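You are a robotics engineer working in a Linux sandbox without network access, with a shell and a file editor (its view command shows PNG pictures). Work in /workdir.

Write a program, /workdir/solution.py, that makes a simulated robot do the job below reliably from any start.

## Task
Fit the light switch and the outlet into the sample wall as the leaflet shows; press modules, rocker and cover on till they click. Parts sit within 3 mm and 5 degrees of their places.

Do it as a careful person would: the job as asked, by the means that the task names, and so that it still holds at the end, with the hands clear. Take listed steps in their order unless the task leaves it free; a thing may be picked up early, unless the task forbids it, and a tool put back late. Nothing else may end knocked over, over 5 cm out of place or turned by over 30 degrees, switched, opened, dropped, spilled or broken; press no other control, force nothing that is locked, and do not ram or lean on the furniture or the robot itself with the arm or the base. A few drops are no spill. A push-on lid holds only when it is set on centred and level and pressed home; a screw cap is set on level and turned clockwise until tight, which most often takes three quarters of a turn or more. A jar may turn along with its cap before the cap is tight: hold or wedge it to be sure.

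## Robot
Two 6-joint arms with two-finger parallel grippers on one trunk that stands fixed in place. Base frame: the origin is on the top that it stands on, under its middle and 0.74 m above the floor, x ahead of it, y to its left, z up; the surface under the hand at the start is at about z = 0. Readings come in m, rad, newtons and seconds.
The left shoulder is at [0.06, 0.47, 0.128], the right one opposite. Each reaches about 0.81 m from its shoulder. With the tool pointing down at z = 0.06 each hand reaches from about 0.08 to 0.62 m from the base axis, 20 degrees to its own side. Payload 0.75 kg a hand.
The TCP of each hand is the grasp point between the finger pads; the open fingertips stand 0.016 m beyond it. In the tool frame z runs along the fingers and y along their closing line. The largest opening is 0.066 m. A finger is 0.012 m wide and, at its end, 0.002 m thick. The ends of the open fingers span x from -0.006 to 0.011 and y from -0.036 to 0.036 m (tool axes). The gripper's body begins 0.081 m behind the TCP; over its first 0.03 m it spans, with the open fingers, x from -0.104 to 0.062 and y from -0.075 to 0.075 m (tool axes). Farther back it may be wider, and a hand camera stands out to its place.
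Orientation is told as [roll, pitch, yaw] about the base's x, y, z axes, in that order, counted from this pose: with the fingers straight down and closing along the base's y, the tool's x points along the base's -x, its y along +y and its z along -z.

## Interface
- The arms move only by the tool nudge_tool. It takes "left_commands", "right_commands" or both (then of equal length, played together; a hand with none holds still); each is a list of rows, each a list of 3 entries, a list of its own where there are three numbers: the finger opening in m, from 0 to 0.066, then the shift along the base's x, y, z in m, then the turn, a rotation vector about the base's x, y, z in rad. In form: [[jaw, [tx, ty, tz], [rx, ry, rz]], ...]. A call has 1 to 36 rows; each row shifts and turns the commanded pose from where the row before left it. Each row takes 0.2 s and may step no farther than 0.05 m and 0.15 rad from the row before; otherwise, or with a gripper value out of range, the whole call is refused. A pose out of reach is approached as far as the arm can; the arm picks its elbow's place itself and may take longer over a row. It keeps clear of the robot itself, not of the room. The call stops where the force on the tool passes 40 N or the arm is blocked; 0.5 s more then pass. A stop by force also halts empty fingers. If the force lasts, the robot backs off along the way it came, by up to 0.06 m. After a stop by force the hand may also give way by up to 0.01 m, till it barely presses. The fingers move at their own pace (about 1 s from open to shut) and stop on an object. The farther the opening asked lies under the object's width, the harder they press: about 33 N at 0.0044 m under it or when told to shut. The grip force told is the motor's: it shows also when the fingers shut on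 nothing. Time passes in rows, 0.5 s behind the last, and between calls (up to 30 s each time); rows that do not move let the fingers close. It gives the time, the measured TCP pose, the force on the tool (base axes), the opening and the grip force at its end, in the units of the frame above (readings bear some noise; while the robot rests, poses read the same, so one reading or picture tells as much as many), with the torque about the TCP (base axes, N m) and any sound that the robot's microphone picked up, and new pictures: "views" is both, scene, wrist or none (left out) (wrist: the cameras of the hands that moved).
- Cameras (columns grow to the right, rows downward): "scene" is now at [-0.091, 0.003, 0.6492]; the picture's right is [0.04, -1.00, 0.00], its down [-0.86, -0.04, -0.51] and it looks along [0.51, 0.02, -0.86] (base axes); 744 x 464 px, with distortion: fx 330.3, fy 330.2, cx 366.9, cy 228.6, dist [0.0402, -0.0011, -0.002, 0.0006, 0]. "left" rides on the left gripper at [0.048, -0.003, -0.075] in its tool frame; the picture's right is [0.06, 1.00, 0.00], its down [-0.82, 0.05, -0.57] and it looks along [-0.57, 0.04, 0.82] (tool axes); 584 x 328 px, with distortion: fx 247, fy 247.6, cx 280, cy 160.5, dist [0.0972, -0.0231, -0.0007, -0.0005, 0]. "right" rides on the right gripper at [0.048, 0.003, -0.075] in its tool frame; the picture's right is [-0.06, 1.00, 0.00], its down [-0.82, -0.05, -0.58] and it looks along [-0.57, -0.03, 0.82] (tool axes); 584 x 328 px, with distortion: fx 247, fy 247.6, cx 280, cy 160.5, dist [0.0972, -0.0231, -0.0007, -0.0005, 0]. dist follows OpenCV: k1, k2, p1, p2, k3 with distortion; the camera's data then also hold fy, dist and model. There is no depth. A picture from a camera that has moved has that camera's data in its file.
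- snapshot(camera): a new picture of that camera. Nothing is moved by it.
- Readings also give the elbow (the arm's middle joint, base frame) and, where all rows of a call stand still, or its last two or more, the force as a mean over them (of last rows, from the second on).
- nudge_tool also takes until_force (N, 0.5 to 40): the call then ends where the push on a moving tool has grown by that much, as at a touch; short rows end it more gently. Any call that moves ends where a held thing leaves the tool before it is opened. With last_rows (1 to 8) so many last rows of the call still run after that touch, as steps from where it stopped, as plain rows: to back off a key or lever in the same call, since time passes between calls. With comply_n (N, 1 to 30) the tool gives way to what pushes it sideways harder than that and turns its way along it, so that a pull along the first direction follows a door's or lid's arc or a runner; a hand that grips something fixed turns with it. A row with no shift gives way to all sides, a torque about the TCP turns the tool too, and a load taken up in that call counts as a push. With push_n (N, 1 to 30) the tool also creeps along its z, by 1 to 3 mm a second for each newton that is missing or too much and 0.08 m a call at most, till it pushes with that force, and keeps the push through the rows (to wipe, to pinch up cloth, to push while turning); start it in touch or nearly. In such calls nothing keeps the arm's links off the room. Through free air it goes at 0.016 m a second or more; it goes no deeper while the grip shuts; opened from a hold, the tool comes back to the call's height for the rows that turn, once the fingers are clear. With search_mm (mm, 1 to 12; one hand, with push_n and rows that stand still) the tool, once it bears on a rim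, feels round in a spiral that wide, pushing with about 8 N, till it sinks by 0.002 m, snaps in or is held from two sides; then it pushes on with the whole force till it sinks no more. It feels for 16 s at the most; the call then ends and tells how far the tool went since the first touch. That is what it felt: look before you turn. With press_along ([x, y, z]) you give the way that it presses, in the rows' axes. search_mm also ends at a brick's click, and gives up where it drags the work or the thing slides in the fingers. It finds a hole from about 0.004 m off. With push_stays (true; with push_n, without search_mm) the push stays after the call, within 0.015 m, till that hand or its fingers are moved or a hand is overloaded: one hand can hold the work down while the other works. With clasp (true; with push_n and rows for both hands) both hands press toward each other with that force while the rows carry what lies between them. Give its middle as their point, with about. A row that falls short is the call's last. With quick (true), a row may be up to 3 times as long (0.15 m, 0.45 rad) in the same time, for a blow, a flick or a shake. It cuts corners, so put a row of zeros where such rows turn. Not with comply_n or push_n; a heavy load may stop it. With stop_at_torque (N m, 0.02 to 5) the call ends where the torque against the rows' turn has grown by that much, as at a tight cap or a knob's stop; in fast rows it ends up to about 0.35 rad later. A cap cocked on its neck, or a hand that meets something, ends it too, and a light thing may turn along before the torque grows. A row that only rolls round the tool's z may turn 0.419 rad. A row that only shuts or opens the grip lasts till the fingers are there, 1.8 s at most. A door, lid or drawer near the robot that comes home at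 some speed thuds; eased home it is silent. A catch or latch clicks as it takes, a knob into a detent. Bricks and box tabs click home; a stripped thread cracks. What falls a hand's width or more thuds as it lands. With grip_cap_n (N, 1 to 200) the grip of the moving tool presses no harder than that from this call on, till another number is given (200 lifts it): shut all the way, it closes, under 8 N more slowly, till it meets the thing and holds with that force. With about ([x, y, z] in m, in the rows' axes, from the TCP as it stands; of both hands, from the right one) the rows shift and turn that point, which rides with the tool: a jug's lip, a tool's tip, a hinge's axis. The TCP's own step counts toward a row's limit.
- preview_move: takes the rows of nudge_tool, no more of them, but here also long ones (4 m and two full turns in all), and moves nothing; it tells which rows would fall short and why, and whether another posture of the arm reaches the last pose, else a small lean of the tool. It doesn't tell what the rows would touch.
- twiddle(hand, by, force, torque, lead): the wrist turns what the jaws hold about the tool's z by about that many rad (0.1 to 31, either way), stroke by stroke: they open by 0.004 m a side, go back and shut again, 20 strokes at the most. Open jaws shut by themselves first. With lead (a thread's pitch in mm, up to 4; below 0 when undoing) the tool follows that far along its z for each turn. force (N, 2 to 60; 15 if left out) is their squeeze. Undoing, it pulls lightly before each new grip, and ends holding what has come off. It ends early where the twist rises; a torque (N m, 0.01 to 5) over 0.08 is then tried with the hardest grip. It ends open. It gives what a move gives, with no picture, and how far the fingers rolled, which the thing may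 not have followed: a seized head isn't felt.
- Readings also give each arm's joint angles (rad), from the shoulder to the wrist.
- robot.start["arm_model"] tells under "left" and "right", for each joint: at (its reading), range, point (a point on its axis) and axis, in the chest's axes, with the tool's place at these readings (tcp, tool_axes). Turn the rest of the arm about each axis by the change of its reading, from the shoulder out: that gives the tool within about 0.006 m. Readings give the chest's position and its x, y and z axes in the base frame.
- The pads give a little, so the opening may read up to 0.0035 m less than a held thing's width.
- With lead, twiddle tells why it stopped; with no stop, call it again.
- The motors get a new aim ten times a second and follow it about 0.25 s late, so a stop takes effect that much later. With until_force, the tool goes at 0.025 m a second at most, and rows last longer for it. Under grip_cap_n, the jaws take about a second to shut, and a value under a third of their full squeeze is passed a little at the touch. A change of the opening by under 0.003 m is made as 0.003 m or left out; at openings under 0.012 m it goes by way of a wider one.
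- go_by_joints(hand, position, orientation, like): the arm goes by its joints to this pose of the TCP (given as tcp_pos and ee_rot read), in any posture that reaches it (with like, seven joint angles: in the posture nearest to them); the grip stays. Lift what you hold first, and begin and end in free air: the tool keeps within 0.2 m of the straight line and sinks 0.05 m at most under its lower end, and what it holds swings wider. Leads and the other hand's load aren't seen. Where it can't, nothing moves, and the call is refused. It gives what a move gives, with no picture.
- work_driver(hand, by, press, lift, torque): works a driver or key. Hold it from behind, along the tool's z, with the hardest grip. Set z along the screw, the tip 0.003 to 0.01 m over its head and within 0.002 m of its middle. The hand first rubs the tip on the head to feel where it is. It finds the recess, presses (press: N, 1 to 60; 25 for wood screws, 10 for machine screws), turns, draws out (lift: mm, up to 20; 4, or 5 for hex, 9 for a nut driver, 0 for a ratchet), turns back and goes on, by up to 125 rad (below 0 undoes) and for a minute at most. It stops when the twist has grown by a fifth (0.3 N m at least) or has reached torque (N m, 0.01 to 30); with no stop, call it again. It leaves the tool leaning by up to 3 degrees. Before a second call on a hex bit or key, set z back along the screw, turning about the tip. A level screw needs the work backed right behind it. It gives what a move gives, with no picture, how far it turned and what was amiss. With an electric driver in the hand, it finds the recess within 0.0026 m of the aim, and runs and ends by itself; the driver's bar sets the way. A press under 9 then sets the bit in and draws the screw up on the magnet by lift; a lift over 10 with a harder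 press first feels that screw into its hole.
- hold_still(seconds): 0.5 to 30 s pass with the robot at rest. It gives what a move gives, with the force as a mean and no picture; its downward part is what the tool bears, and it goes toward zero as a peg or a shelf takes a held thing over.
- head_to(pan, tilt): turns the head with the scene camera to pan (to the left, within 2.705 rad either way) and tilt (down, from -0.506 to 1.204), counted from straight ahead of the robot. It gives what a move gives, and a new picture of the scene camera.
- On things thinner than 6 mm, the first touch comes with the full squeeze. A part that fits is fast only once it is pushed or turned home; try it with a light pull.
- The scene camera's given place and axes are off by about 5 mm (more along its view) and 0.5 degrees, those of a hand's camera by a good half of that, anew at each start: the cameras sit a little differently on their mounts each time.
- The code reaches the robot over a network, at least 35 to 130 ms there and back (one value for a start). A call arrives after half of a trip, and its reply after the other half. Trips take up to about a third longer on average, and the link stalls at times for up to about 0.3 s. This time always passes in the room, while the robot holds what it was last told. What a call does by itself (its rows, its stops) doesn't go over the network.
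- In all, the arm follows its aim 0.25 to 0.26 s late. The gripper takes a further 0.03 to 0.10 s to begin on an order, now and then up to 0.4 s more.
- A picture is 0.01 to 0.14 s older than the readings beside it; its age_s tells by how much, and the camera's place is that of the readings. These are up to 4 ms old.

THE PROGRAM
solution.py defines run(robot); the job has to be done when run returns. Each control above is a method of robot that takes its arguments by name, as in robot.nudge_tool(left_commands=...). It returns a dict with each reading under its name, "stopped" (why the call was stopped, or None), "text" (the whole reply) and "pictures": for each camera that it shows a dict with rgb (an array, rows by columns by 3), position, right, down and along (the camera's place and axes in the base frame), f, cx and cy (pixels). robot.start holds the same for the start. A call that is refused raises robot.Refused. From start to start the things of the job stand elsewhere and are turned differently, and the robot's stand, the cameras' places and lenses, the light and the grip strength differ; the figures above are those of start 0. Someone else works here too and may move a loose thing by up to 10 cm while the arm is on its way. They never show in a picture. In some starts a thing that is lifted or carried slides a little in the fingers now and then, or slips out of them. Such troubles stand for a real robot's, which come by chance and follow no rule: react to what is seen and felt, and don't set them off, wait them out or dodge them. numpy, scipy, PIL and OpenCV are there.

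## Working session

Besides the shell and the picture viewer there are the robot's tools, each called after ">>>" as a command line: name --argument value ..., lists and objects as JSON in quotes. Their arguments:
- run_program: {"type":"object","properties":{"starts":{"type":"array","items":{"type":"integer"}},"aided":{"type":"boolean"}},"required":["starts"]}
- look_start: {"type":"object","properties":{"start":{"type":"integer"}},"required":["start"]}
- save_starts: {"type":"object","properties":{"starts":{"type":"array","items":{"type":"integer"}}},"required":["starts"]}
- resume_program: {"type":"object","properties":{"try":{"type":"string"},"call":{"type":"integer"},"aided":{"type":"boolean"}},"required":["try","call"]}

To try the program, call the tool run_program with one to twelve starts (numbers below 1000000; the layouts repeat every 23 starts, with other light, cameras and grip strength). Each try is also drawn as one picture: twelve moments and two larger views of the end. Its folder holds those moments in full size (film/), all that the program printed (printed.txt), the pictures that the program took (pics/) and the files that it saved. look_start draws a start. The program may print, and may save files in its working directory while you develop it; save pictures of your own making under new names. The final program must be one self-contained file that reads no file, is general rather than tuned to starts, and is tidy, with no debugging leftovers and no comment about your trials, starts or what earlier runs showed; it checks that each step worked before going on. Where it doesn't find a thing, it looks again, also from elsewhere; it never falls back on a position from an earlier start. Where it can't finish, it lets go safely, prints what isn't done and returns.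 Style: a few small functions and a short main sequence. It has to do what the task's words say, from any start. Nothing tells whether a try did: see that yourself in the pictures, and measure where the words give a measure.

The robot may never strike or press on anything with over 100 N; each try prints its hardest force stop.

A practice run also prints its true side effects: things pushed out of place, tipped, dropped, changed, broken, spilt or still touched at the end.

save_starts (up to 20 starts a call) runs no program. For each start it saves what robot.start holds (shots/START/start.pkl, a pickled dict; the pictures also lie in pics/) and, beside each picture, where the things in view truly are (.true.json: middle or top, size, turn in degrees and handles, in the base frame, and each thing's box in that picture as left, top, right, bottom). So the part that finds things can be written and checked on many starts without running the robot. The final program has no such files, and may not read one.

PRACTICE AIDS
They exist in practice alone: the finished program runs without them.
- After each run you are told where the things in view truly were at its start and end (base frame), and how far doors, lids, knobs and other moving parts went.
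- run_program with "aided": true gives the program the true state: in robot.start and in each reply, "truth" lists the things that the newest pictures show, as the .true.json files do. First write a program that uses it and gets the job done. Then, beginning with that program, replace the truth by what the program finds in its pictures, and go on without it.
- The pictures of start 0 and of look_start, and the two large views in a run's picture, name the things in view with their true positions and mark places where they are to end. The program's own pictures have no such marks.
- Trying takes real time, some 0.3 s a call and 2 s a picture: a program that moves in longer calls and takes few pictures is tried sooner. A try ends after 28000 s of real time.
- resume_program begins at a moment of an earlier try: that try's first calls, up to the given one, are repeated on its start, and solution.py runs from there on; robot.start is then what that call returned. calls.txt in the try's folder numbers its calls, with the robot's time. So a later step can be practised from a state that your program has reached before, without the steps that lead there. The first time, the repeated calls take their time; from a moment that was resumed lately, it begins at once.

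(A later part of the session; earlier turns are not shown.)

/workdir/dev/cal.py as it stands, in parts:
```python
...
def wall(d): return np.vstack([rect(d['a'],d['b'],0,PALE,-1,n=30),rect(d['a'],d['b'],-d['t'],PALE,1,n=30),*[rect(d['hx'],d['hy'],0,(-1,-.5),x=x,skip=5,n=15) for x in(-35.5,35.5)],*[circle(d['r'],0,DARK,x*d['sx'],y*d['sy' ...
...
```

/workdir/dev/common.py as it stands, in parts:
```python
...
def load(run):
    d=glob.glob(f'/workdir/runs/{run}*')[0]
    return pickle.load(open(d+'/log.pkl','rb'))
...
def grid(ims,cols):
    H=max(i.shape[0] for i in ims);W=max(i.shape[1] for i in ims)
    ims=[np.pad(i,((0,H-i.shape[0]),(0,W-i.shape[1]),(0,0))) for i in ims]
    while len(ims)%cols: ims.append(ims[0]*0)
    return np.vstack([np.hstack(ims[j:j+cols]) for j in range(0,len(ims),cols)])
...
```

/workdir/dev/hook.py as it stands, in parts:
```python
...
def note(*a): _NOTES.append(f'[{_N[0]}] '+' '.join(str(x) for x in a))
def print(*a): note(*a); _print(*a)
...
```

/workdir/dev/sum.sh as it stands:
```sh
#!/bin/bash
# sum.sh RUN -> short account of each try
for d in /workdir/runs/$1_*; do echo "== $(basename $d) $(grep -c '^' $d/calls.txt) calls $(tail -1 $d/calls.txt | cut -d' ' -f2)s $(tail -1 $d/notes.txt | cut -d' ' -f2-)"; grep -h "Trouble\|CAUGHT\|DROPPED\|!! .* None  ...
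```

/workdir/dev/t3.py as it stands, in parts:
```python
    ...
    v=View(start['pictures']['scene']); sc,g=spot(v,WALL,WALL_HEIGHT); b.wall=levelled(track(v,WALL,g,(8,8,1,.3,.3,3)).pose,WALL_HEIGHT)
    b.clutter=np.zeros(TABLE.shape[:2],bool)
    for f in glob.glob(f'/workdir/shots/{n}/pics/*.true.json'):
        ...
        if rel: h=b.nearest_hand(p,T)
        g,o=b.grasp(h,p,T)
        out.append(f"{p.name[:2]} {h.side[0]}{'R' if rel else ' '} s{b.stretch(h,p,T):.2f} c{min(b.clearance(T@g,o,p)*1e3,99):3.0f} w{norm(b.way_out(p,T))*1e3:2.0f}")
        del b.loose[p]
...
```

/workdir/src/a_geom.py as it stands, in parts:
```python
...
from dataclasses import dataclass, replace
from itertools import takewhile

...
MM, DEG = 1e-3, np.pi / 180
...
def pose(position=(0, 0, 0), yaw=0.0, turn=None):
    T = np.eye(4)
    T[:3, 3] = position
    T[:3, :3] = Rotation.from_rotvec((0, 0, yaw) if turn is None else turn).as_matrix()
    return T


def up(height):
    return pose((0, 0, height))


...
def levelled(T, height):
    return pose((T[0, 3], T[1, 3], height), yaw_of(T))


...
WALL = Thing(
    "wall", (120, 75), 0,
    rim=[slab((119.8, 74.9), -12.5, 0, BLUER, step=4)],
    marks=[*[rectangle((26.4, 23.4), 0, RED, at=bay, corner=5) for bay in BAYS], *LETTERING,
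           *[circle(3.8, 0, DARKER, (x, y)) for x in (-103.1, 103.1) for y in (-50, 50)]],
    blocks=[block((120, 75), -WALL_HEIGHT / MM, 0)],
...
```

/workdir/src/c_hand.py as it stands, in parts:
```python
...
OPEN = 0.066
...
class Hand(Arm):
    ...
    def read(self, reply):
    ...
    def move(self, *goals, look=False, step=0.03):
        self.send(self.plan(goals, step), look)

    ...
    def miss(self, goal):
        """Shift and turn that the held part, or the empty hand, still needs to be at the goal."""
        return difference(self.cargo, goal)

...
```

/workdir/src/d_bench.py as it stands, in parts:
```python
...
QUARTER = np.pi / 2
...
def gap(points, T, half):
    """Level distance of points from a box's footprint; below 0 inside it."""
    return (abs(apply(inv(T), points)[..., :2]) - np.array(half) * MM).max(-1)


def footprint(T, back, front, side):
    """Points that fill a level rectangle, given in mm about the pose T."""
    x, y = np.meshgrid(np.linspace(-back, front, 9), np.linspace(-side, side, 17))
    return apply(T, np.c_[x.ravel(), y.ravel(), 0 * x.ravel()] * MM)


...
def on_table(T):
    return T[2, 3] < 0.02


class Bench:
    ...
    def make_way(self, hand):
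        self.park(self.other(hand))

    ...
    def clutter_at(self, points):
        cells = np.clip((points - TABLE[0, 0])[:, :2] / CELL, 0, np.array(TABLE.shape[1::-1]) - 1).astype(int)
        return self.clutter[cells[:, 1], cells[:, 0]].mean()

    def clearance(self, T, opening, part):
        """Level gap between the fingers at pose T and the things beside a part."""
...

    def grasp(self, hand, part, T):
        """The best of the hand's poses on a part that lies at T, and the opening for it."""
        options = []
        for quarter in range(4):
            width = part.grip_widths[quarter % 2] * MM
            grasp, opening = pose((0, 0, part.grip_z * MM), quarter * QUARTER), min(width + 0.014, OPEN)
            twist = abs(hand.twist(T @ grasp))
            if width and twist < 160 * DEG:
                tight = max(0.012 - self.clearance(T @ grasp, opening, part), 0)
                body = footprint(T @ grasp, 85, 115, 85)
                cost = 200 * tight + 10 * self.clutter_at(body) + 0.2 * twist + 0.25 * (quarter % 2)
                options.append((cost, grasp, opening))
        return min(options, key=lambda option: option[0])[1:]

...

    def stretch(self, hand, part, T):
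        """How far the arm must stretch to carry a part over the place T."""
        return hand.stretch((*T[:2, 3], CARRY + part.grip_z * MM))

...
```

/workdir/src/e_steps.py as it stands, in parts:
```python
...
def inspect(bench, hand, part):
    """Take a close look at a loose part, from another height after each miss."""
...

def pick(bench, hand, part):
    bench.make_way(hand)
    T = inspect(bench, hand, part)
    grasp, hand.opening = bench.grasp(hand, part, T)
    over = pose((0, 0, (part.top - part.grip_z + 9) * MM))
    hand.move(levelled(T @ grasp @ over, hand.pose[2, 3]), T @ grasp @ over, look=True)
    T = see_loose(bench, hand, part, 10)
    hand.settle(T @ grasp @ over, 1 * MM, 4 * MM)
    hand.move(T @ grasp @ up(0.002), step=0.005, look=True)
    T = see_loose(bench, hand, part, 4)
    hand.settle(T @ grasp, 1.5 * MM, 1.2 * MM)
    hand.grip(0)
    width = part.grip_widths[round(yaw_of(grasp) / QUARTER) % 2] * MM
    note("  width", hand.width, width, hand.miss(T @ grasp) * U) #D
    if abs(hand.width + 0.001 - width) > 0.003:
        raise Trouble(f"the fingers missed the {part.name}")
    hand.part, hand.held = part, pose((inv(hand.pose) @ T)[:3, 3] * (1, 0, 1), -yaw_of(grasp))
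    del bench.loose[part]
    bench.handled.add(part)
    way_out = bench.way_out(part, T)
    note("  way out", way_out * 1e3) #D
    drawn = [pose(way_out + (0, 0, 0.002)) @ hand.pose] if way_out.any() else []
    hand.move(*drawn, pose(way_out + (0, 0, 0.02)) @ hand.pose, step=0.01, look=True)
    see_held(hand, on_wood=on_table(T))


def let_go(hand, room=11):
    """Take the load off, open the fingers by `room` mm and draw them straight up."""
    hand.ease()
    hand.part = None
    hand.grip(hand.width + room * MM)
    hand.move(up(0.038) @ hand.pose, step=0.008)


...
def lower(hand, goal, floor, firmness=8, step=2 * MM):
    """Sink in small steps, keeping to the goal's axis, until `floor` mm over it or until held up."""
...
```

View /workdir/dev/a.png

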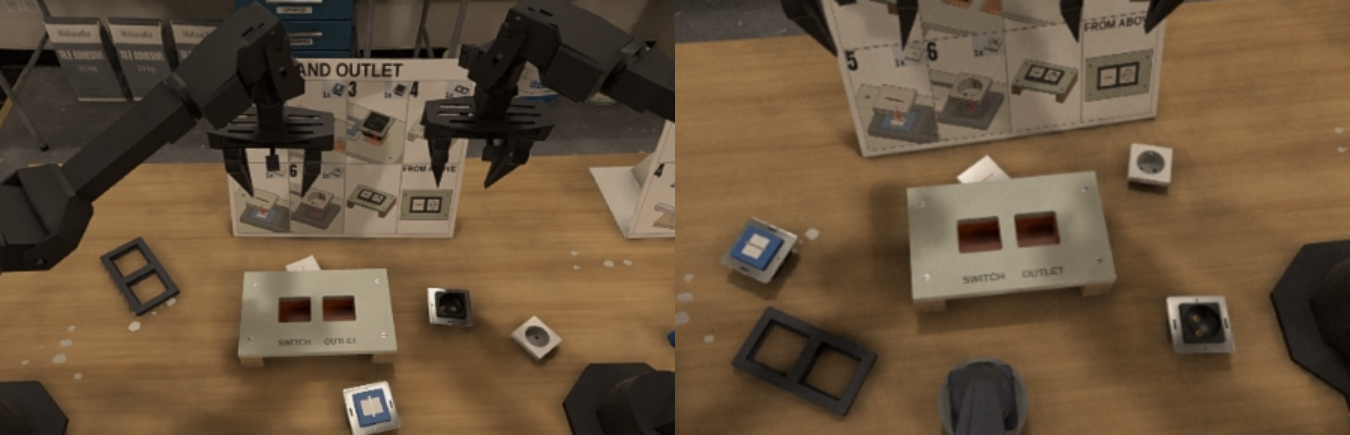

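```bash
cd /workdir && python3 - <<'E'
p='/workdir/src/d_bench.py'; s=open(p).read()
a=s.index("    def grasp(self, hand, part, T):"); b=s.index("    def stretch(self, hand, part, T):")
s=s[:a]+'''    def outward(self, T):
        """Level direction that leads from T straight away from the wall."""
        local = (inv(self.wall) @ T)[:2, 3]
        axis = np.argmax(abs(local) - np.array(WALL.half) * MM)
        return self.wall[:3, axis] * np.sign(local[axis])

    def way_out(self, part, T):
        """Shift that draws a part from under the wall's overhang, if it lies there."""
        outline = footprint(T, part.half[0], part.half[0], part.half[1])
        distance = 0.0
        while on_table(T) and gap(outline + distance * self.outward(T), self.wall, WALL.half).min() < 0.008:
            distance += 0.004
        return distance * self.outward(T)

    def grasp(self, hand, part, T):
        """The hand's best pose on a part that lies at T, its opening, and how far the part has to be dragged first."""
        options = []
        for quarter, drag in product(range(4), (0, 0.02, 0.03, 0.04) if on_table(T) else (0,)):
            width = part.grip_widths[quarter % 2] * MM
            grasp, opening = pose((0, 0, part.grip_z * MM), quarter * QUARTER), min(width + 0.014, OPEN)
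            there = pose(drag * self.outward(T)) @ T @ grasp
            twist = abs(hand.twist(there))
            if width and twist < 160 * DEG:
                tight = max(0.012 - self.clearance(there, opening, part), 0)
                cost = 200 * tight + 10 * self.clutter_at(footprint(there, 85, 115, 85)) + 0.2 * twist
                options.append((cost + 0.25 * (quarter % 2) + 1.8 * (drag > 0) + 20 * drag, grasp, opening, drag))
        return min(options, key=lambda option: option[0])[1:]

'''+s[b:]
open(p,'w').write(s)
p='/workdir/src/a_geom.py'; s=open(p).read()
s=s.replace("import takewhile","import product, takewhile")
open(p,'w').write(s)
p='/workdir/src/e_steps.py'; s=open(p).read()
s=s.replace('''def pick(bench, hand, part):
    bench.make_way(hand)
    T = inspect(bench, hand, part)
    grasp, hand.opening = bench.grasp(hand, part, T)
''','''def drag_clear(bench, hand, part):
    """Put the closed fingertips on a part that has no room for them round it, and drag it away from the wall."""
    T = bench.loose[part]
    grasp, _, drag = bench.grasp(hand, part, T)
    outward = bench.outward(T)
    touch = pose(0.012 * outward) @ levelled(T @ grasp, part.top * MM)
    hand.opening = 0.002
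    hand.move(levelled(touch, hand.pose[2, 3]), up(0.012) @ touch, step=0.015)
    lower(hand, touch, 3 - part.top, firmness=4)
    hand.move(pose(drag * outward - (0, 0, 0.005)) @ hand.pose, step=0.005)
    note("  dragged", drag, hand.miss(touch) * U, hand.reply[hand.side + "_force"]) #D
    let_go(hand, 0)
    bench.loose[part] = pose(drag * outward) @ T


def pick(bench, hand, part):
    bench.make_way(hand)
    T = inspect(bench, hand, part)
    for _ in range(2):
        if bench.grasp(hand, part, T)[2]:
            drag_clear(bench, hand, part)
            T = inspect(bench, hand, part)
    grasp, hand.opening, _ = bench.grasp(hand, part, T)
''')
open(p,'w').write(s)
E
sed -i 's/g,o=b.grasp(h,p,T)/g,o,dr=b.grasp(h,p,T)/; s/w{norm(b.way_out(p,T))\*1e3:2.0f}/w{norm(b.way_out(p,T))*1e3:2.0f} d{dr*1e3:.0f} y{yaw_of(T@g)\/DEG:.0f}/; s/b.clutter=np.zeros(TABLE.shape\[:2\],bool)/b.clutter=(TABLE[...,0]>b.wall[0,3]+0.182)\&(abs(TABLE[...,1]+.05)<.21)/' dev/t3.py; dev/build.sh; cd dev; python3 t3.py | grep -v "d0.*d0.*d0.*d0.*d0"
```

```text
7 sw r  s0.44 c 60 w 0 d0 y10 | ou r  s0.38 c 85 w 0 d0 y84 | fr l  s0.38 c 99 w 0 d0 y-54 | ro l  s0.57 c-18 w20 d30 y-156 | co r  s0.26 c 99 w 0 d0 y34
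9 sw l  s0.33 c 99 w 0 d0 y-120 | ou r  s0.29 c 78 w 0 d0 y85 | fr l  s0.32 c 93 w 0 d0 y-30 | ro r  s0.53 c-29 w20 d40 y125 | co r  s0.37 c 52 w 0 d0 y74
```

>>> run_program --starts '[0,2,3,7,9,11]'

```text
start 0: the program ran to its end; ended at 470 s after 191 calls; force stops 0; side effects: none; picture: runs/023_start0/film.png
truly, at the start (base frame, m): double frame middle [0.261, 0.357, 0.005], turned 56.0 degrees; switch module middle [0.146, -0.022, 0.018], turned 29.0 degrees; outlet module middle [0.285, -0.143, 0.018], turned -24.0 degrees; switch rocker middle [0.232, -0.34, 0.005], turned 104.0 degrees; outlet cover middle [0.117, -0.182, 0.01], turned 71.0 degrees; switch and outlet leaflet middle [0.566, 0.011, 0.133], turned -86.0 degrees; new cartridge middle [0.25, -0.54, 0.032], turned -90.0 degrees
truly, at the end (base frame, m): double frame middle [0.297, 0.118, 0.066], turned 82.0 degrees; switch module middle [0.3, 0.086, 0.044], turned 90.0 degrees; outlet module middle [0.3, 0.015, 0.044], turned 90.0 degrees; switch rocker middle [0.232, -0.34, 0.005], turned 104.0 degrees; outlet cover middle [0.117, -0.182, 0.01], turned 71.0 degrees; new cartridge middle [0.25, -0.54, 0.032], turned -90.0 degrees
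Trouble: stopped in row 13 (left hand): the held thing left the tool; the commanded pose is now the measured one
Trouble: the frame is not in sight
Trouble: the frame is not in sight
Trouble: the frame is not in sight
Trouble: the frame is not in sight
Trouble: the frame is not in sight
Trouble: the frame is not in sight
Trouble: the frame is not in sight
Not fitted or not clicked home: frame, rocker, cover

start 2: the program ran to its end; ended at 420 s after 299 calls; force stops 0; side effects: none; picture: runs/023_start2/film.png
truly, at the start (base frame, m): double frame middle [0.305, 0.329, 0.005], turned 8.0 degrees; switch module middle [0.194, 0.081, 0.018], turned -105.0 degrees; outlet module middle [0.428, -0.154, 0.018], turned -72.0 degrees; switch rocker middle [0.14, -0.288, 0.005], turned -109.0 degrees; outlet cover middle [0.02, -0.211, 0.01], turned -9.0 degrees; switch and outlet leaflet middle [0.526, 0.167, 0.133], turned -96.0 degrees; new cartridge middle [0.25, -0.54, 0.032], turned -90.0 degrees
truly, at the end (base frame, m): double frame middle [0.3, 0.05, 0.059], turned 90.0 degrees; outlet module middle [0.3, 0.015, 0.044], turned 90.0 degrees; switch rocker middle [0.3, 0.086, 0.062], turned -90.0 degrees; outlet cover middle [0.3, 0.015, 0.057], turned -90.0 degrees; new cartridge middle [0.25, -0.54, 0.032], turned -90.0 degrees; switch and outlet leaflet middle [0.526, 0.167, 0.133], turned -96.0 degrees
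Trouble: stopped in row 1 (left hand): the held thing left the tool; the commanded pose is now the measured one
All parts are fitted and home.

start 3: the program ran to its end; ended at 706 s after 477 calls; force stops 0; side effects: none; picture: runs/023_start3/film.png
truly, at the start (base frame, m): double frame middle [0.176, 0.195, 0.005], turned -101.0 degrees; switch module middle [0.37, 0.192, 0.018], turned 101.0 degrees; outlet module middle [0.421, -0.283, 0.018], turned 162.0 degrees; switch rocker middle [0.126, -0.052, 0.005], turned 97.0 degrees; outlet cover middle [0.368, -0.384, 0.01], turned 56.0 degrees; switch and outlet leaflet middle [0.56, 0.031, 0.133], turned -94.0 degrees
truly, at the end (base frame, m): double frame middle [0.3, -0.05, 0.059], turned -90.0 degrees; switch rocker middle [0.3, -0.014, 0.062], turned 91.0 degrees; outlet cover middle [0.3, -0.085, 0.057], turned 90.0 degrees; new cartridge middle [0.25, -0.64, 0.032], turned -90.0 degrees
Trouble: the rocker does not go into its opening
Trouble: the rocker does not go into its opening
All parts are fitted and home.

start 7: the program ran to its end; ended at 358 s after 232 calls; force stops 0; side effects: none; picture: runs/023_start7/film.png
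truly, at the start (base frame, m): double frame middle [0.356, 0.316, 0.005], turned 36.0 degrees; switch module middle [0.095, -0.075, 0.018], turned 10.0 degrees; outlet module middle [0.262, -0.223, 0.018], turned 84.0 degrees; switch rocker middle [0.351, 0.019, 0.005], turned 24.0 degrees; outlet cover middle [0.206, -0.355, 0.01], turned -56.0 degrees; switch and outlet leaflet middle [0.529, -0.058, 0.133], turned -92.0 degrees
truly, at the end (base frame, m): double frame middle [0.25, 0.0, 0.059], turned 90.0 degrees; outlet module middle [0.25, -0.036, 0.044], turned 90.0 degrees; switch rocker middle [0.25, 0.036, 0.062], turned 90.0 degrees; outlet cover middle [0.25, -0.035, 0.057], turned -90.0 degrees; new cartridge middle [0.2, -0.59, 0.032], turned -90.0 degrees; switch and outlet leaflet middle [0.529, -0.058, 0.133], turned -92.0 degrees
Trouble: the outlet module is not where it was seen
Trouble: the rocker is not where it was seen
Trouble: the rocker is not where it was seen
All parts are fitted and home.

start 9: the program ran to its end; ended at 507 s after 241 calls; force stops 0; side effects: none; picture: runs/023_start9/film.png
truly, at the start (base frame, m): double frame middle [0.079, 0.207, 0.005], turned 60.0 degrees; switch module middle [0.221, 0.261, 0.018], turned 60.0 degrees; outlet module middle [0.066, -0.263, 0.018], turned -5.0 degrees; switch rocker middle [0.305, -0.031, 0.005], turned 125.0 degrees; outlet cover middle [0.3, -0.256, 0.01], turned -106.0 degrees; switch and outlet leaflet middle [0.47, -0.07, 0.133], turned -87.0 degrees
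truly, at the end (base frame, m): double frame middle [0.2, -0.05, 0.059], turned 90.0 degrees; switch module middle [0.2, -0.014, 0.044], turned 90.0 degrees; outlet module middle [0.2, -0.085, 0.044], turned -90.0 degrees; switch rocker middle [0.2, -0.009, 0.07], turned 93.0 degrees; outlet cover middle [0.3, -0.256, 0.01], turned -106.0 degrees; new cartridge middle [0.15, -0.64, 0.032], turned -90.0 degrees; switch and outlet leaflet middle [0.472, -0.07, 0.133], turned -87.0 degrees
Trouble: stopped in row 3 (right hand): the held thing left the tool; the commanded pose is now the measured one
Trouble: stopped in row 7 (right hand): the held thing left the tool; the commanded pose is now the measured one
Trouble: the rocker is not where it was seen
Trouble: the rocker is not where it was seen
Trouble: the rocker is not in sight
Trouble: the rocker is not where it was seen
Trouble: the rocker is not where it was seen
Trouble: the rocker is not in sight
Not fitted or not clicked home: rocker, cover

start 11: the program ran to its end; ended at 321 s after 227 calls; force stops 0; side effects: none; picture: runs/023_start11/film.png
truly, at the start (base frame, m): double frame middle [0.127, 0.25, 0.005], turned 90.0 degrees; switch module middle [0.282, 0.218, 0.018], turned -115.0 degrees; outlet module middle [0.313, -0.296, 0.018], turned 165.0 degrees; switch rocker middle [0.107, -0.313, 0.005], turned -91.0 degrees; outlet cover middle [0.171, -0.229, 0.01], turned 119.0 degrees; switch and outlet leaflet middle [0.471, -0.033, 0.133], turned -91.0 degrees
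truly, at the end (base frame, m): double frame middle [0.2, -0.05, 0.059], turned 90.0 degrees; switch module middle [0.2, -0.014, 0.044], turned -90.0 degrees; outlet module middle [0.2, -0.085, 0.044], turned -91.0 degrees; switch rocker middle [0.2, -0.014, 0.062], turned -91.0 degrees; outlet cover middle [0.2, -0.085, 0.057], turned 89.0 degrees; new cartridge middle [0.15, -0.64, 0.032], turned -90.0 degrees; switch and outlet leaflet middle [0.471, -0.033, 0.133], turned -91.0 degrees
All parts are fitted and home.
```

```bash
cd /workdir && W=150 dev/sum.sh 023 | grep -v "not in sight"; for s in 0 2 9; do echo == $s; grep -B6 -A2 "left the tool.* [0-9.]*$" runs/023_start$s/notes.txt | cut -c1-170; done
```

```text
== 023_start0 191 calls 469.9s real 363 cpu 81
[21]   !! left None stopped in row 13 (left hand): the held thing left the tool; the commanded pose is now the measured one 158.9
[22] Trouble: stopped in row 13 (left hand): the held thing left the tool; the commanded pose is now the measured one
[22] DROPPED frame [303.86  50.84  80.1 ]
[92] Not fitted or not clicked home: frame, rocker, cover
== 023_start11 227 calls 321.4s real 255 cpu 11
== 023_start2 299 calls 419.5s real 331 cpu 13
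[32]   !! left None stopped in row 1 (left hand): the held thing left the tool; the commanded pose is now the measured one 254.5
[33] Trouble: stopped in row 1 (left hand): the held thing left the tool; the commanded pose is now the measured one
[33] DROPPED rocker [163.77   9.19  86.51]
[48] CAUGHT cover [-0.8   0.15 -7.69 -0.23 -0.43 -0.01]
== 023_start3 477 calls 705.7s real 622 cpu 14
[34] CAUGHT rocker [-1.07 -0.9  -7.5   3.97  1.83  0.11]
[35] CAUGHT rocker [-1.35 -0.74 -8.39  3.28  2.95  0.09]
[36] CAUGHT rocker [-0.95 -0.92 -7.47  4.2   3.06  0.27]
[37] CAUGHT rocker [-1.23  0.57 -8.53  3.76  2.97 -0.14]
[38] CAUGHT rocker [-1.36  0.85 -7.6   3.58  2.17  0.11]
[38] Trouble: the rocker does not go into its opening
[44] CAUGHT rocker [-0.24 -0.57 -7.64  2.94  2.32 -0.56]
[45] CAUGHT rocker [-3.6  -1.01 -8.36  2.9   2.85  0.4 ]
[46] CAUGHT rocker [-0.09 -1.1  -7.84  3.05  3.74 -0.06]
[47] CAUGHT rocker [-2.45 -1.34 -7.96  2.8   1.49  0.23]
[48] CAUGHT rocker [-3.56 -0.84 -8.92  2.74  2.57  0.12]
[48] Trouble: the rocker does not go into its opening
== 023_start7 232 calls 358.4s real 282 cpu 17
[13] Trouble: the outlet module is not where it was seen
[28] Trouble: the rocker is not where it was seen
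[30] Trouble: the rocker is not where it was seen
== 023_start9 241 calls 507.1s real 360 cpu 34
[32]   !! right None stopped in row 3 (right hand): the held thing left the tool; the commanded pose is now the measured one 248.8
[32] Trouble: stopped in row 3 (right hand): the held thing left the tool; the commanded pose is now the measured one
[32] DROPPED rocker [335.78 -22.79  88.17]
[37]   !! right None stopped in row 7 (right hand): the held thing left the tool; the commanded pose is now the measured one 284.8
[38] Trouble: stopped in row 7 (right hand): the held thing left the tool; the commanded pose is now the measured one
[38] DROPPED rocker [200.42 -11.19  93.28]
[43] Trouble: the rocker is not where it was seen
[48] Trouble: the rocker is not where it was seen
[63] Trouble: the rocker is not where it was seen
[68] Trouble: the rocker is not where it was seen
[78] Not fitted or not clicked home: rocker, cover
== 0
[19]     settle 0 [-0.59  0.15 -1.89 -0.31  0.13 -0.02]
[20]   see frame [(0.79, 0.79)] [-0.01 -0.86  0.26 -0.07  0.06 -0.08]
[20]     settle 0 [ 0.2  -0.81 -0.93 -0.38  0.19 -0.1 ]
[20]   width 0.0138 0.015 [ 0.35 -1.22 -0.22 -0.11  0.07 -0.39]
[20]   way out [-0.  0.  0.]
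[21]   held 0.82 [-0.12 -0.02 -0.16 -0.   -0.07 -0.13] [ 0.86 -0.02 -5.18]
[21]   !! left None stopped in row 13 (left hand): the held thing left the tool; the commanded pose is now the measured one 158.9
[22] Trouble: stopped in row 13 (left hand): the held thing left the tool; the commanded pose is now the measured one
[22] DROPPED frame [303.86  50.84  80.1 ]
== 2
[30]     settle 5 [-0.23  0.69  1.17 -0.07  0.62 -0.18]
[31]   see rocker [(1.0, 1.0)] [-0.44 -0.25 -0.47 -0.03 -0.09 -0.03]
[31]     settle 5 [-0.5  -0.12 -0.23 -0.33  0.19 -0.19]
[31]   width 0.054 0.055 [-0.37  1.02 -0.53 -0.1   0.09  0.11]
[31]   way out [-0.  0. -0.]
[32]   held 1.0 [ 0.1   0.04  0.24 -0.47 -0.06 -0.01] [-0.32  0.04 -4.79]
[32]   !! left None stopped in row 1 (left hand): the held thing left the tool; the commanded pose is now the measured one 254.5
[33] Trouble: stopped in row 1 (left hand): the held thing left the tool; the commanded pose is now the measured one
[33] DROPPED rocker [163.77   9.19  86.51]
== 9
[30]     settle 3 [ 0.25 -0.19  1.83  0.28 -0.03  0.29]
[31]   see rocker [(1.0, 1.0)] [ 0.51 -0.26 -0.63 -0.02 -0.08 -0.14]
[31]     settle 3 [ 0.27  0.34  0.44 -0.18  0.56 -0.06]
[31]   width 0.0542 0.055 [0.4  1.2  1.56 0.04 0.43 0.01]
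[31]   way out [ 0. -0.  0.]
[32]   held 1.0 [ 0.54 -0.07  0.07 -0.33 -0.44 -0.65] [-0.46 -0.07 -2.87]
[32]   !! right None stopped in row 3 (right hand): the held thing left the tool; the commanded pose is now the measured one 248.8
[32] Trouble: stopped in row 3 (right hand): the held thing left the tool; the commanded pose is now the measured one
[32] DROPPED rocker [335.78 -22.79  88.17]
--
[35]     settle 3 [-0.53 -0.45  0.85  0.03  0.07  0.04]
[36]   see rocker [(1.0, 1.0)] [-0.04  0.14 -0.1   0.07  0.04 -0.12]
[36]     settle 1 [ 0.47 -0.66 -0.05 -0.09 -0.   -0.14]
[36]   width 0.0542 0.055 [ 0.46 -0.46  0.25 -0.05  0.03 -0.03]
[36]   way out [ 0. -0.  0.]
[37]   held 0.91 [-0.   -0.    0.04  0.07 -0.13 -0.26] [ 0.14 -0.   -4.21]
[37]   !! right None stopped in row 7 (right hand): the held thing left the tool; the commanded pose is now the measured one 284.8
[38] Trouble: stopped in row 7 (right hand): the held thing left the tool; the commanded pose is now the measured one
[38] DROPPED rocker [200.42 -11.19  93.28]
```

View /workdir/runs/023_start9/film.png

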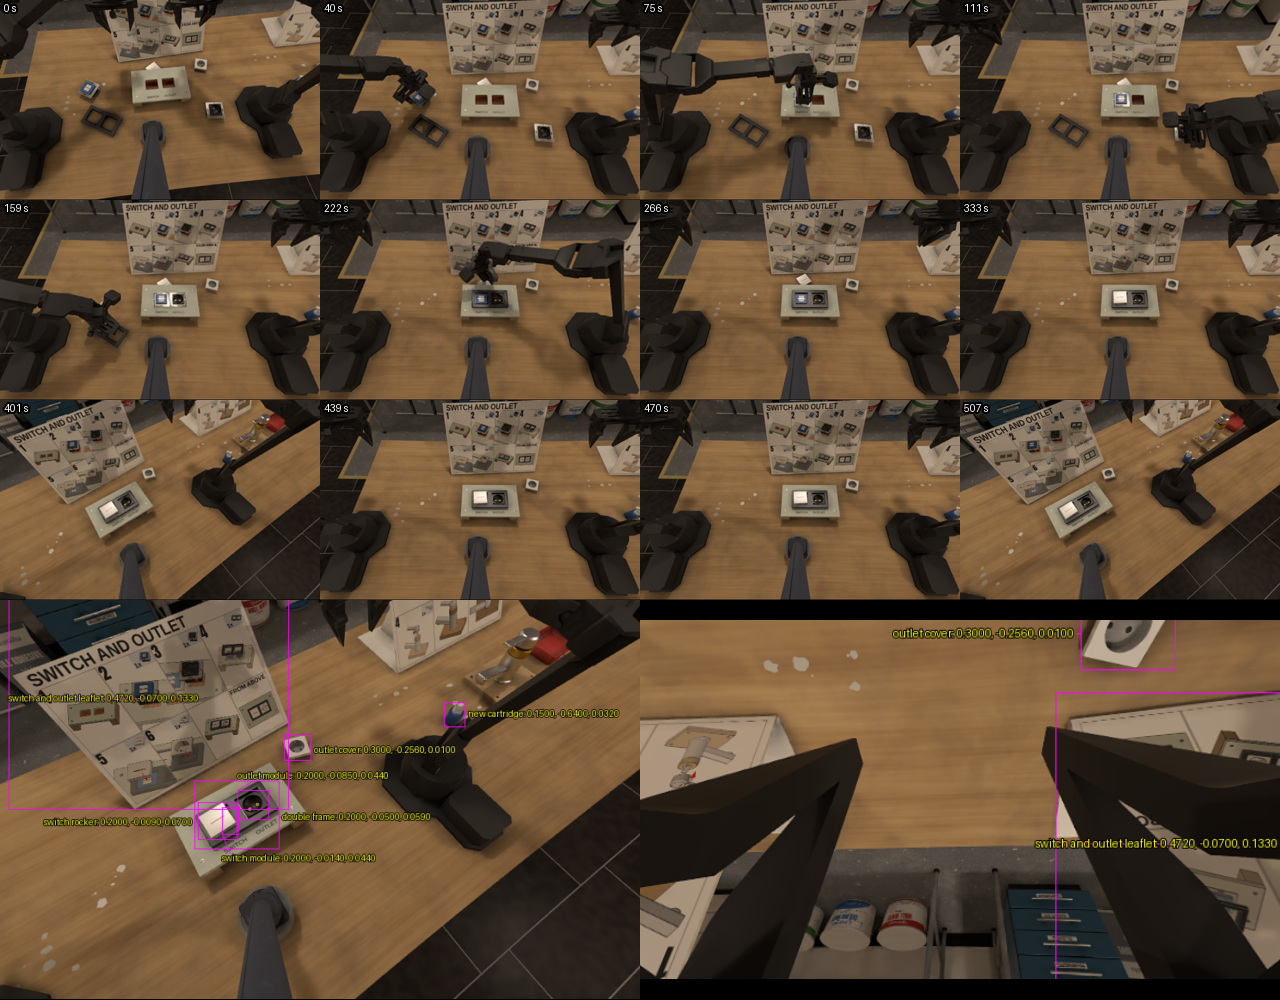

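```bash
cd /workdir && for s in 0 2 3 7 9 11; do echo == $s; awk '/fetch /{print "  ",$3,$4,$5} / held [01]/{l=$0; gsub(/\[/," ");gsub(/\]/," "); if ($4*$4+$6*$6>2.5 || $8*$8>9) print "      slide", l} /DROPPED/{print "      "$0}' runs/023_start$s/notes.txt | cut -c1-120; done
```

```text
== 0
   switch module left
      slide [9]   held 0.9 [ 3.27 -0.01  0.04 -0.02  0.01  0.02] [  3.72  -0.01 -27.87]
      slide [10]   held 0.9 [-1.48  0.06 -2.69  0.04  2.82  0.13] [  2.24   0.05 -30.56]
   outlet module right
   frame left [np.float64(0.294),
      [22] DROPPED frame [303.86  50.84  80.1 ]
== 2
   switch module left
   outlet module right
   frame left [np.float64(0.336),
   rocker right [np.float64(0.265),
      [33] DROPPED rocker [163.77   9.19  86.51]
   rocker left [np.float64(0.516),
   cover right [np.float64(0.318),
      slide [47]   held 0.96 [-0.32  0.05 -4.67  0.3   1.18  0.  ] [  0.28  -0.06 -17.4 ]
== 3
   switch module left
   outlet module right
   frame left [np.float64(0.343),
   rocker right [np.float64(0.46),
      slide [35]   held 0.89 [ 0.32 -0.16 -0.15 -1.38 -3.48 -0.02] [-0.2  -0.13 -4.64]
   rocker right [np.float64(0.512),
   rocker right [np.float64(0.512),
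   cover right [np.float64(0.372),
== 7
   switch module right
   outlet module right
   outlet module right
   frame left [np.float64(0.377),
   rocker right [np.float64(0.426),
   rocker right [np.float64(0.432),
   rocker left [np.float64(0.567),
   cover right [np.float64(0.265),
== 9
   switch module left
   outlet module right
      slide [18]   held 0.88 [-0.36  0.06 -3.74  0.1   0.88 -0.09] [  0.63  -0.07 -31.65]
      slide [19]   held 0.77 [-0.08 -0.04 -2.44 -0.03  0.3   0.06] [  0.55  -0.11 -34.09]
   frame left [np.float64(0.317),
   rocker right [np.float64(0.534),
      [32] DROPPED rocker [335.78 -22.79  88.17]
   rocker right [np.float64(0.546),
      [38] DROPPED rocker [200.42 -11.19  93.28]
   rocker right [np.float64(0.437),
   rocker right [np.float64(0.437),
   rocker right [np.float64(0.437),
   rocker right [np.float64(0.437),
== 11
   switch module left
   outlet module right
      slide [15]   held 0.98 [-3.51 -0.12 -0.33 -0.16 -0.33 -0.06] [ -0.93  -0.12 -28.3 ]
      slide [16]   held 0.91 [ 0.5   0.07 -2.7   0.02 -0.68 -0.11] [ -0.43  -0.05 -31.  ]
   frame left [np.float64(0.278),
   rocker right [np.float64(0.247),
   cover right [np.float64(0.33),
```

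```bash
cd /workdir && awk '/^\[3[2-6]\]/' runs/023_start3/notes.txt | cut -c1-130 | head -70
```

```text
[32]   held 1.0 [-0.09 -0.02  0.23 -0.28 -0.07 -0.07] [-0.51 -0.02 -4.75]
[33]   held 0.98 [-0.08 -0.03  0.11 -0.12  0.14 -0.11] [-0.59 -0.04 -4.64]
[33]   wall 0.99 147 [ 0.91 -0.44  0.33 -0.04 -0.52 -0.2 ] [0.06 0.12 0.15 0.15 0.1  0.09]
[33]     settle 0 [-0.1  -1.16 -1.13 -0.11 -0.26 -0.13]
[34]   held 0.98 [ 0.07  0.06  0.16  0.52 -0.5   0.06] [-0.52  0.02 -4.49]
[34]   wall 0.93 134 [ 0.29 -0.24  0.08  0.1  -0.03 -0.04] [0.08 0.11 0.14 0.13 0.1  0.08]
[34]     off [-0.06 -1.53 -1.13 -0.58 -0.71 -0.23]
[34]     settle 2 [-0.25 -0.05 -1.49 -0.07 -0.59  0.28]
[34]     lower [ -0.22  -0.17 -15.61   0.16  -0.71   0.18] [-4.4, -8.5, -0.3] 5
[34]     lower [  0.1    0.16 -11.76   0.57  -0.93  -0.32] [-4.7, -8.2, -0.8] 4
[34]     lower [-0.06 -0.18 -9.67  0.74 -1.04 -0.31] [-6.2, -12.7, -0.3] 5
[34]     lower [-0.15 -1.24 -9.36  0.57 -0.93  0.08] [-3.1, -5.8, 3.3] 9
[34]     wiggle [ 0.9  -1.29  9.27] [-1.89  3.68 -0.05] [0.6, -1.5, 5.0] 5
[34]     wiggle [ 1.  -1.4  9.1] [-1.89  3.97 -0.05] [-4.8, -11.2, 3.0] 3
[34]     wiggle [ 0.94 -1.5   7.89] [-1.89  3.86 -0.05] [-3.7, -9.3, 4.2] 7
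[34]     wiggle [ 0.94 -1.44  7.59] [-1.77  3.86 -0.17] [0.7, 1.2, 7.8] 9
[34]     wiggle [ 0.88 -1.46  7.47] [-1.78  3.74 -0.05] [-2.1, -5.8, 8.1] 14
[34]     wiggle [ 0.8  -1.35  7.4 ] [-1.78  3.97 -0.11] [-1.9, -6.9, 8.7] 14
[34]     wiggle [ 0.9  -1.07  7.5 ] [-1.83  3.97 -0.11] [1.2, 2.3, 13.4] 17
[34] CAUGHT rocker [-1.07 -0.9  -7.5   3.97  1.83  0.11]
[34]     settle 2 [ 0.04  0.15 -1.2  -0.06 -0.02  0.13]
[35]   held 0.89 [ 0.32 -0.16 -0.15 -1.38 -3.48 -0.02] [-0.2  -0.13 -4.64]
[35]   wall 0.95 130 [-0.18  0.17  0.03 -0.08  0.04 -0.05] [0.14 0.11 0.14 0.13 0.12 0.1 ]
[35]     off [-0.16  0.14 -1.16 -3.62  1.39 -0.16]
[35]     settle 5 [-0.09  0.41  0.13  0.1   0.41  0.22]
[35]     lower [ -0.19   0.38 -14.1    0.33   0.41   0.22] [-2.5, -7.0, 0.3] 6
[35]     lower [ -0.52  -0.59 -13.08   0.1    0.47   0.15] [-0.8, -2.8, 1.2] 10
[35]     lower [ 0.19  0.38 -9.64  0.62  0.07 -0.02] [-4.2, -8.0, -0.2] 7
[35]     lower [-0.02 -0.06 -9.12  0.51  0.07 -0.14] [-2.2, -2.6, 2.2] 10
[35]     wiggle [ 0.14 -2.16  8.89] [-3.01  3.28 -0.15] [-0.7, -1.8, 3.6] 7
[35]     wiggle [ 0.52 -2.05  8.8 ] [-3.06  3.34 -0.37] [-3.7, -7.2, 2.6] 8
[35]     wiggle [ 0.86 -2.11  8.88] [-3.07  3.22  0.03] [1.1, 1.4, 8.8] 12
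[35]     wiggle [ 0.38 -1.76  8.78] [-3.01  3.16 -0.15] [1.3, 0.2, 8.4] 18
[35]     wiggle [ 0.74 -1.35  8.39] [-2.95  3.28 -0.09] [-0.1, -0.1, 10.2] 18
[35] CAUGHT rocker [-1.35 -0.74 -8.39  3.28  2.95  0.09]
[35]     settle 3 [ 0.4  -0.29 -0.04 -0.18  0.36 -0.06]
[36]   held 0.97 [ 0.14 -0.03  0.06 -0.16 -1.84 -0.02] [-0.06 -0.16 -4.58]
[36]   wall 0.94 141 [-0.22 -0.21  0.68  0.06 -0.15 -0.14] [0.13 0.11 0.18 0.16 0.12 0.1 ]
[36]     off [ 0.19 -0.61  0.56 -2.07  0.36 -0.26]
[36]     settle 4 [ 0.2  -0.25  0.23  0.5   0.07 -0.1 ]
[36]     lower [  0.3    0.77 -10.47   1.19  -0.21  -0.05] [-4.1, -6.7, -0.4] 0
[36]     lower [-0.1  -0.55 -8.96  1.13 -0.21 -0.05] [-5.2, -12.8, 1.5] 4
[36]     wiggle [-0.06 -1.06  8.86] [-3.16  4.15 -0.43] [-5.5, -11.4, 2.5] 6
[36]     wiggle [ 0.88 -1.37  8.55] [-3.17  4.03 -0.37] [0.7, -2.7, 6.0] 6
[36]     wiggle [ 0.98 -1.24  8.14] [-3.06  4.03 -0.33] [2.7, 4.4, 9.0] 7
[36]     wiggle [ 0.98 -1.05  7.64] [-3.06  4.03 -0.27] [-0.5, -4.3, 7.3] 11
[36]     wiggle [ 0.92 -0.95  7.47] [-3.06  4.2  -0.27] [1.3, -0.5, 9.2] 11
[36] CAUGHT rocker [-0.95 -0.92 -7.47  4.2   3.06  0.27]
[36]     settle 1 [ 0.64 -0.27  1.18  0.16 -0.1  -0.19]
```

```bash
cd /workdir && grep -n "wall " runs/023_start0/notes.txt | tail -7 | head -2| cut -c1-120; grep "^\[3[89]\]\|^\[4[0-3]\]" runs/023_start9/notes.txt | cut -c1-150; cd dev; python3 - <<'E'
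from common import *
ims=[]
for r,ns in (('023_start0',(22,26)),('023_start9',(38,44))):
    L,V=load(r)
    for n in sorted(V):
        if ns[0]<=n<=ns[1] and any(e['n']==n and e['thing']=='wall' for e in L):
            print(r,n); ims.append(cv2.resize(V[n]['rgb'][...,::-1].astype(np.uint8),None,fx=1.3,fy=1.3))
cv2.imwrite('a.png',grid(ims,2))
E
```

```text
91:[24]   wall 0.58 811 [ 1.72  1.61 -0.5  -0.16  0.01 -0.06] [0.15 0.06 0.14 0.12 0.06 0.05]
108:[34]   wall 0.58 810 [ 0.17 -0.43  0.31 -0.06 -0.02 -0.07] [0.14 0.06 0.13 0.11 0.06 0.05]
[38] Trouble: stopped in row 7 (right hand): the held thing left the tool; the commanded pose is now the measured one
[38] DROPPED rocker [200.42 -11.19  93.28]
[39] spot rocker 0.39 [ 400. -265.]
[39] spot cover 0.97 [ 297.5 -257.5]
[40]   wall 0.7 657 [-0.7   1.1   0.09  0.26 -0.15  0.41] [0.1  0.05 0.13 0.11 0.07 0.05]
[41] spot rocker 0.4 [ 400.  -267.5]
[41] spot cover 0.98 [ 297.5 -260. ]
[42] spot rocker 0.42 [ 402.5 -265. ]
[42] spot cover 0.98 [ 300.  -257.5]
[42] fetch rocker right [np.float64(0.437), np.float64(0.508)] 305.9
[43]   see rocker [(0.41, 0.93), (0.24, 0.07)] [12.95  0.18  0.29  0.22 -0.   -1.8 ]
[43] Trouble: the rocker is not where it was seen
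023_start0 24
023_start9 40
```

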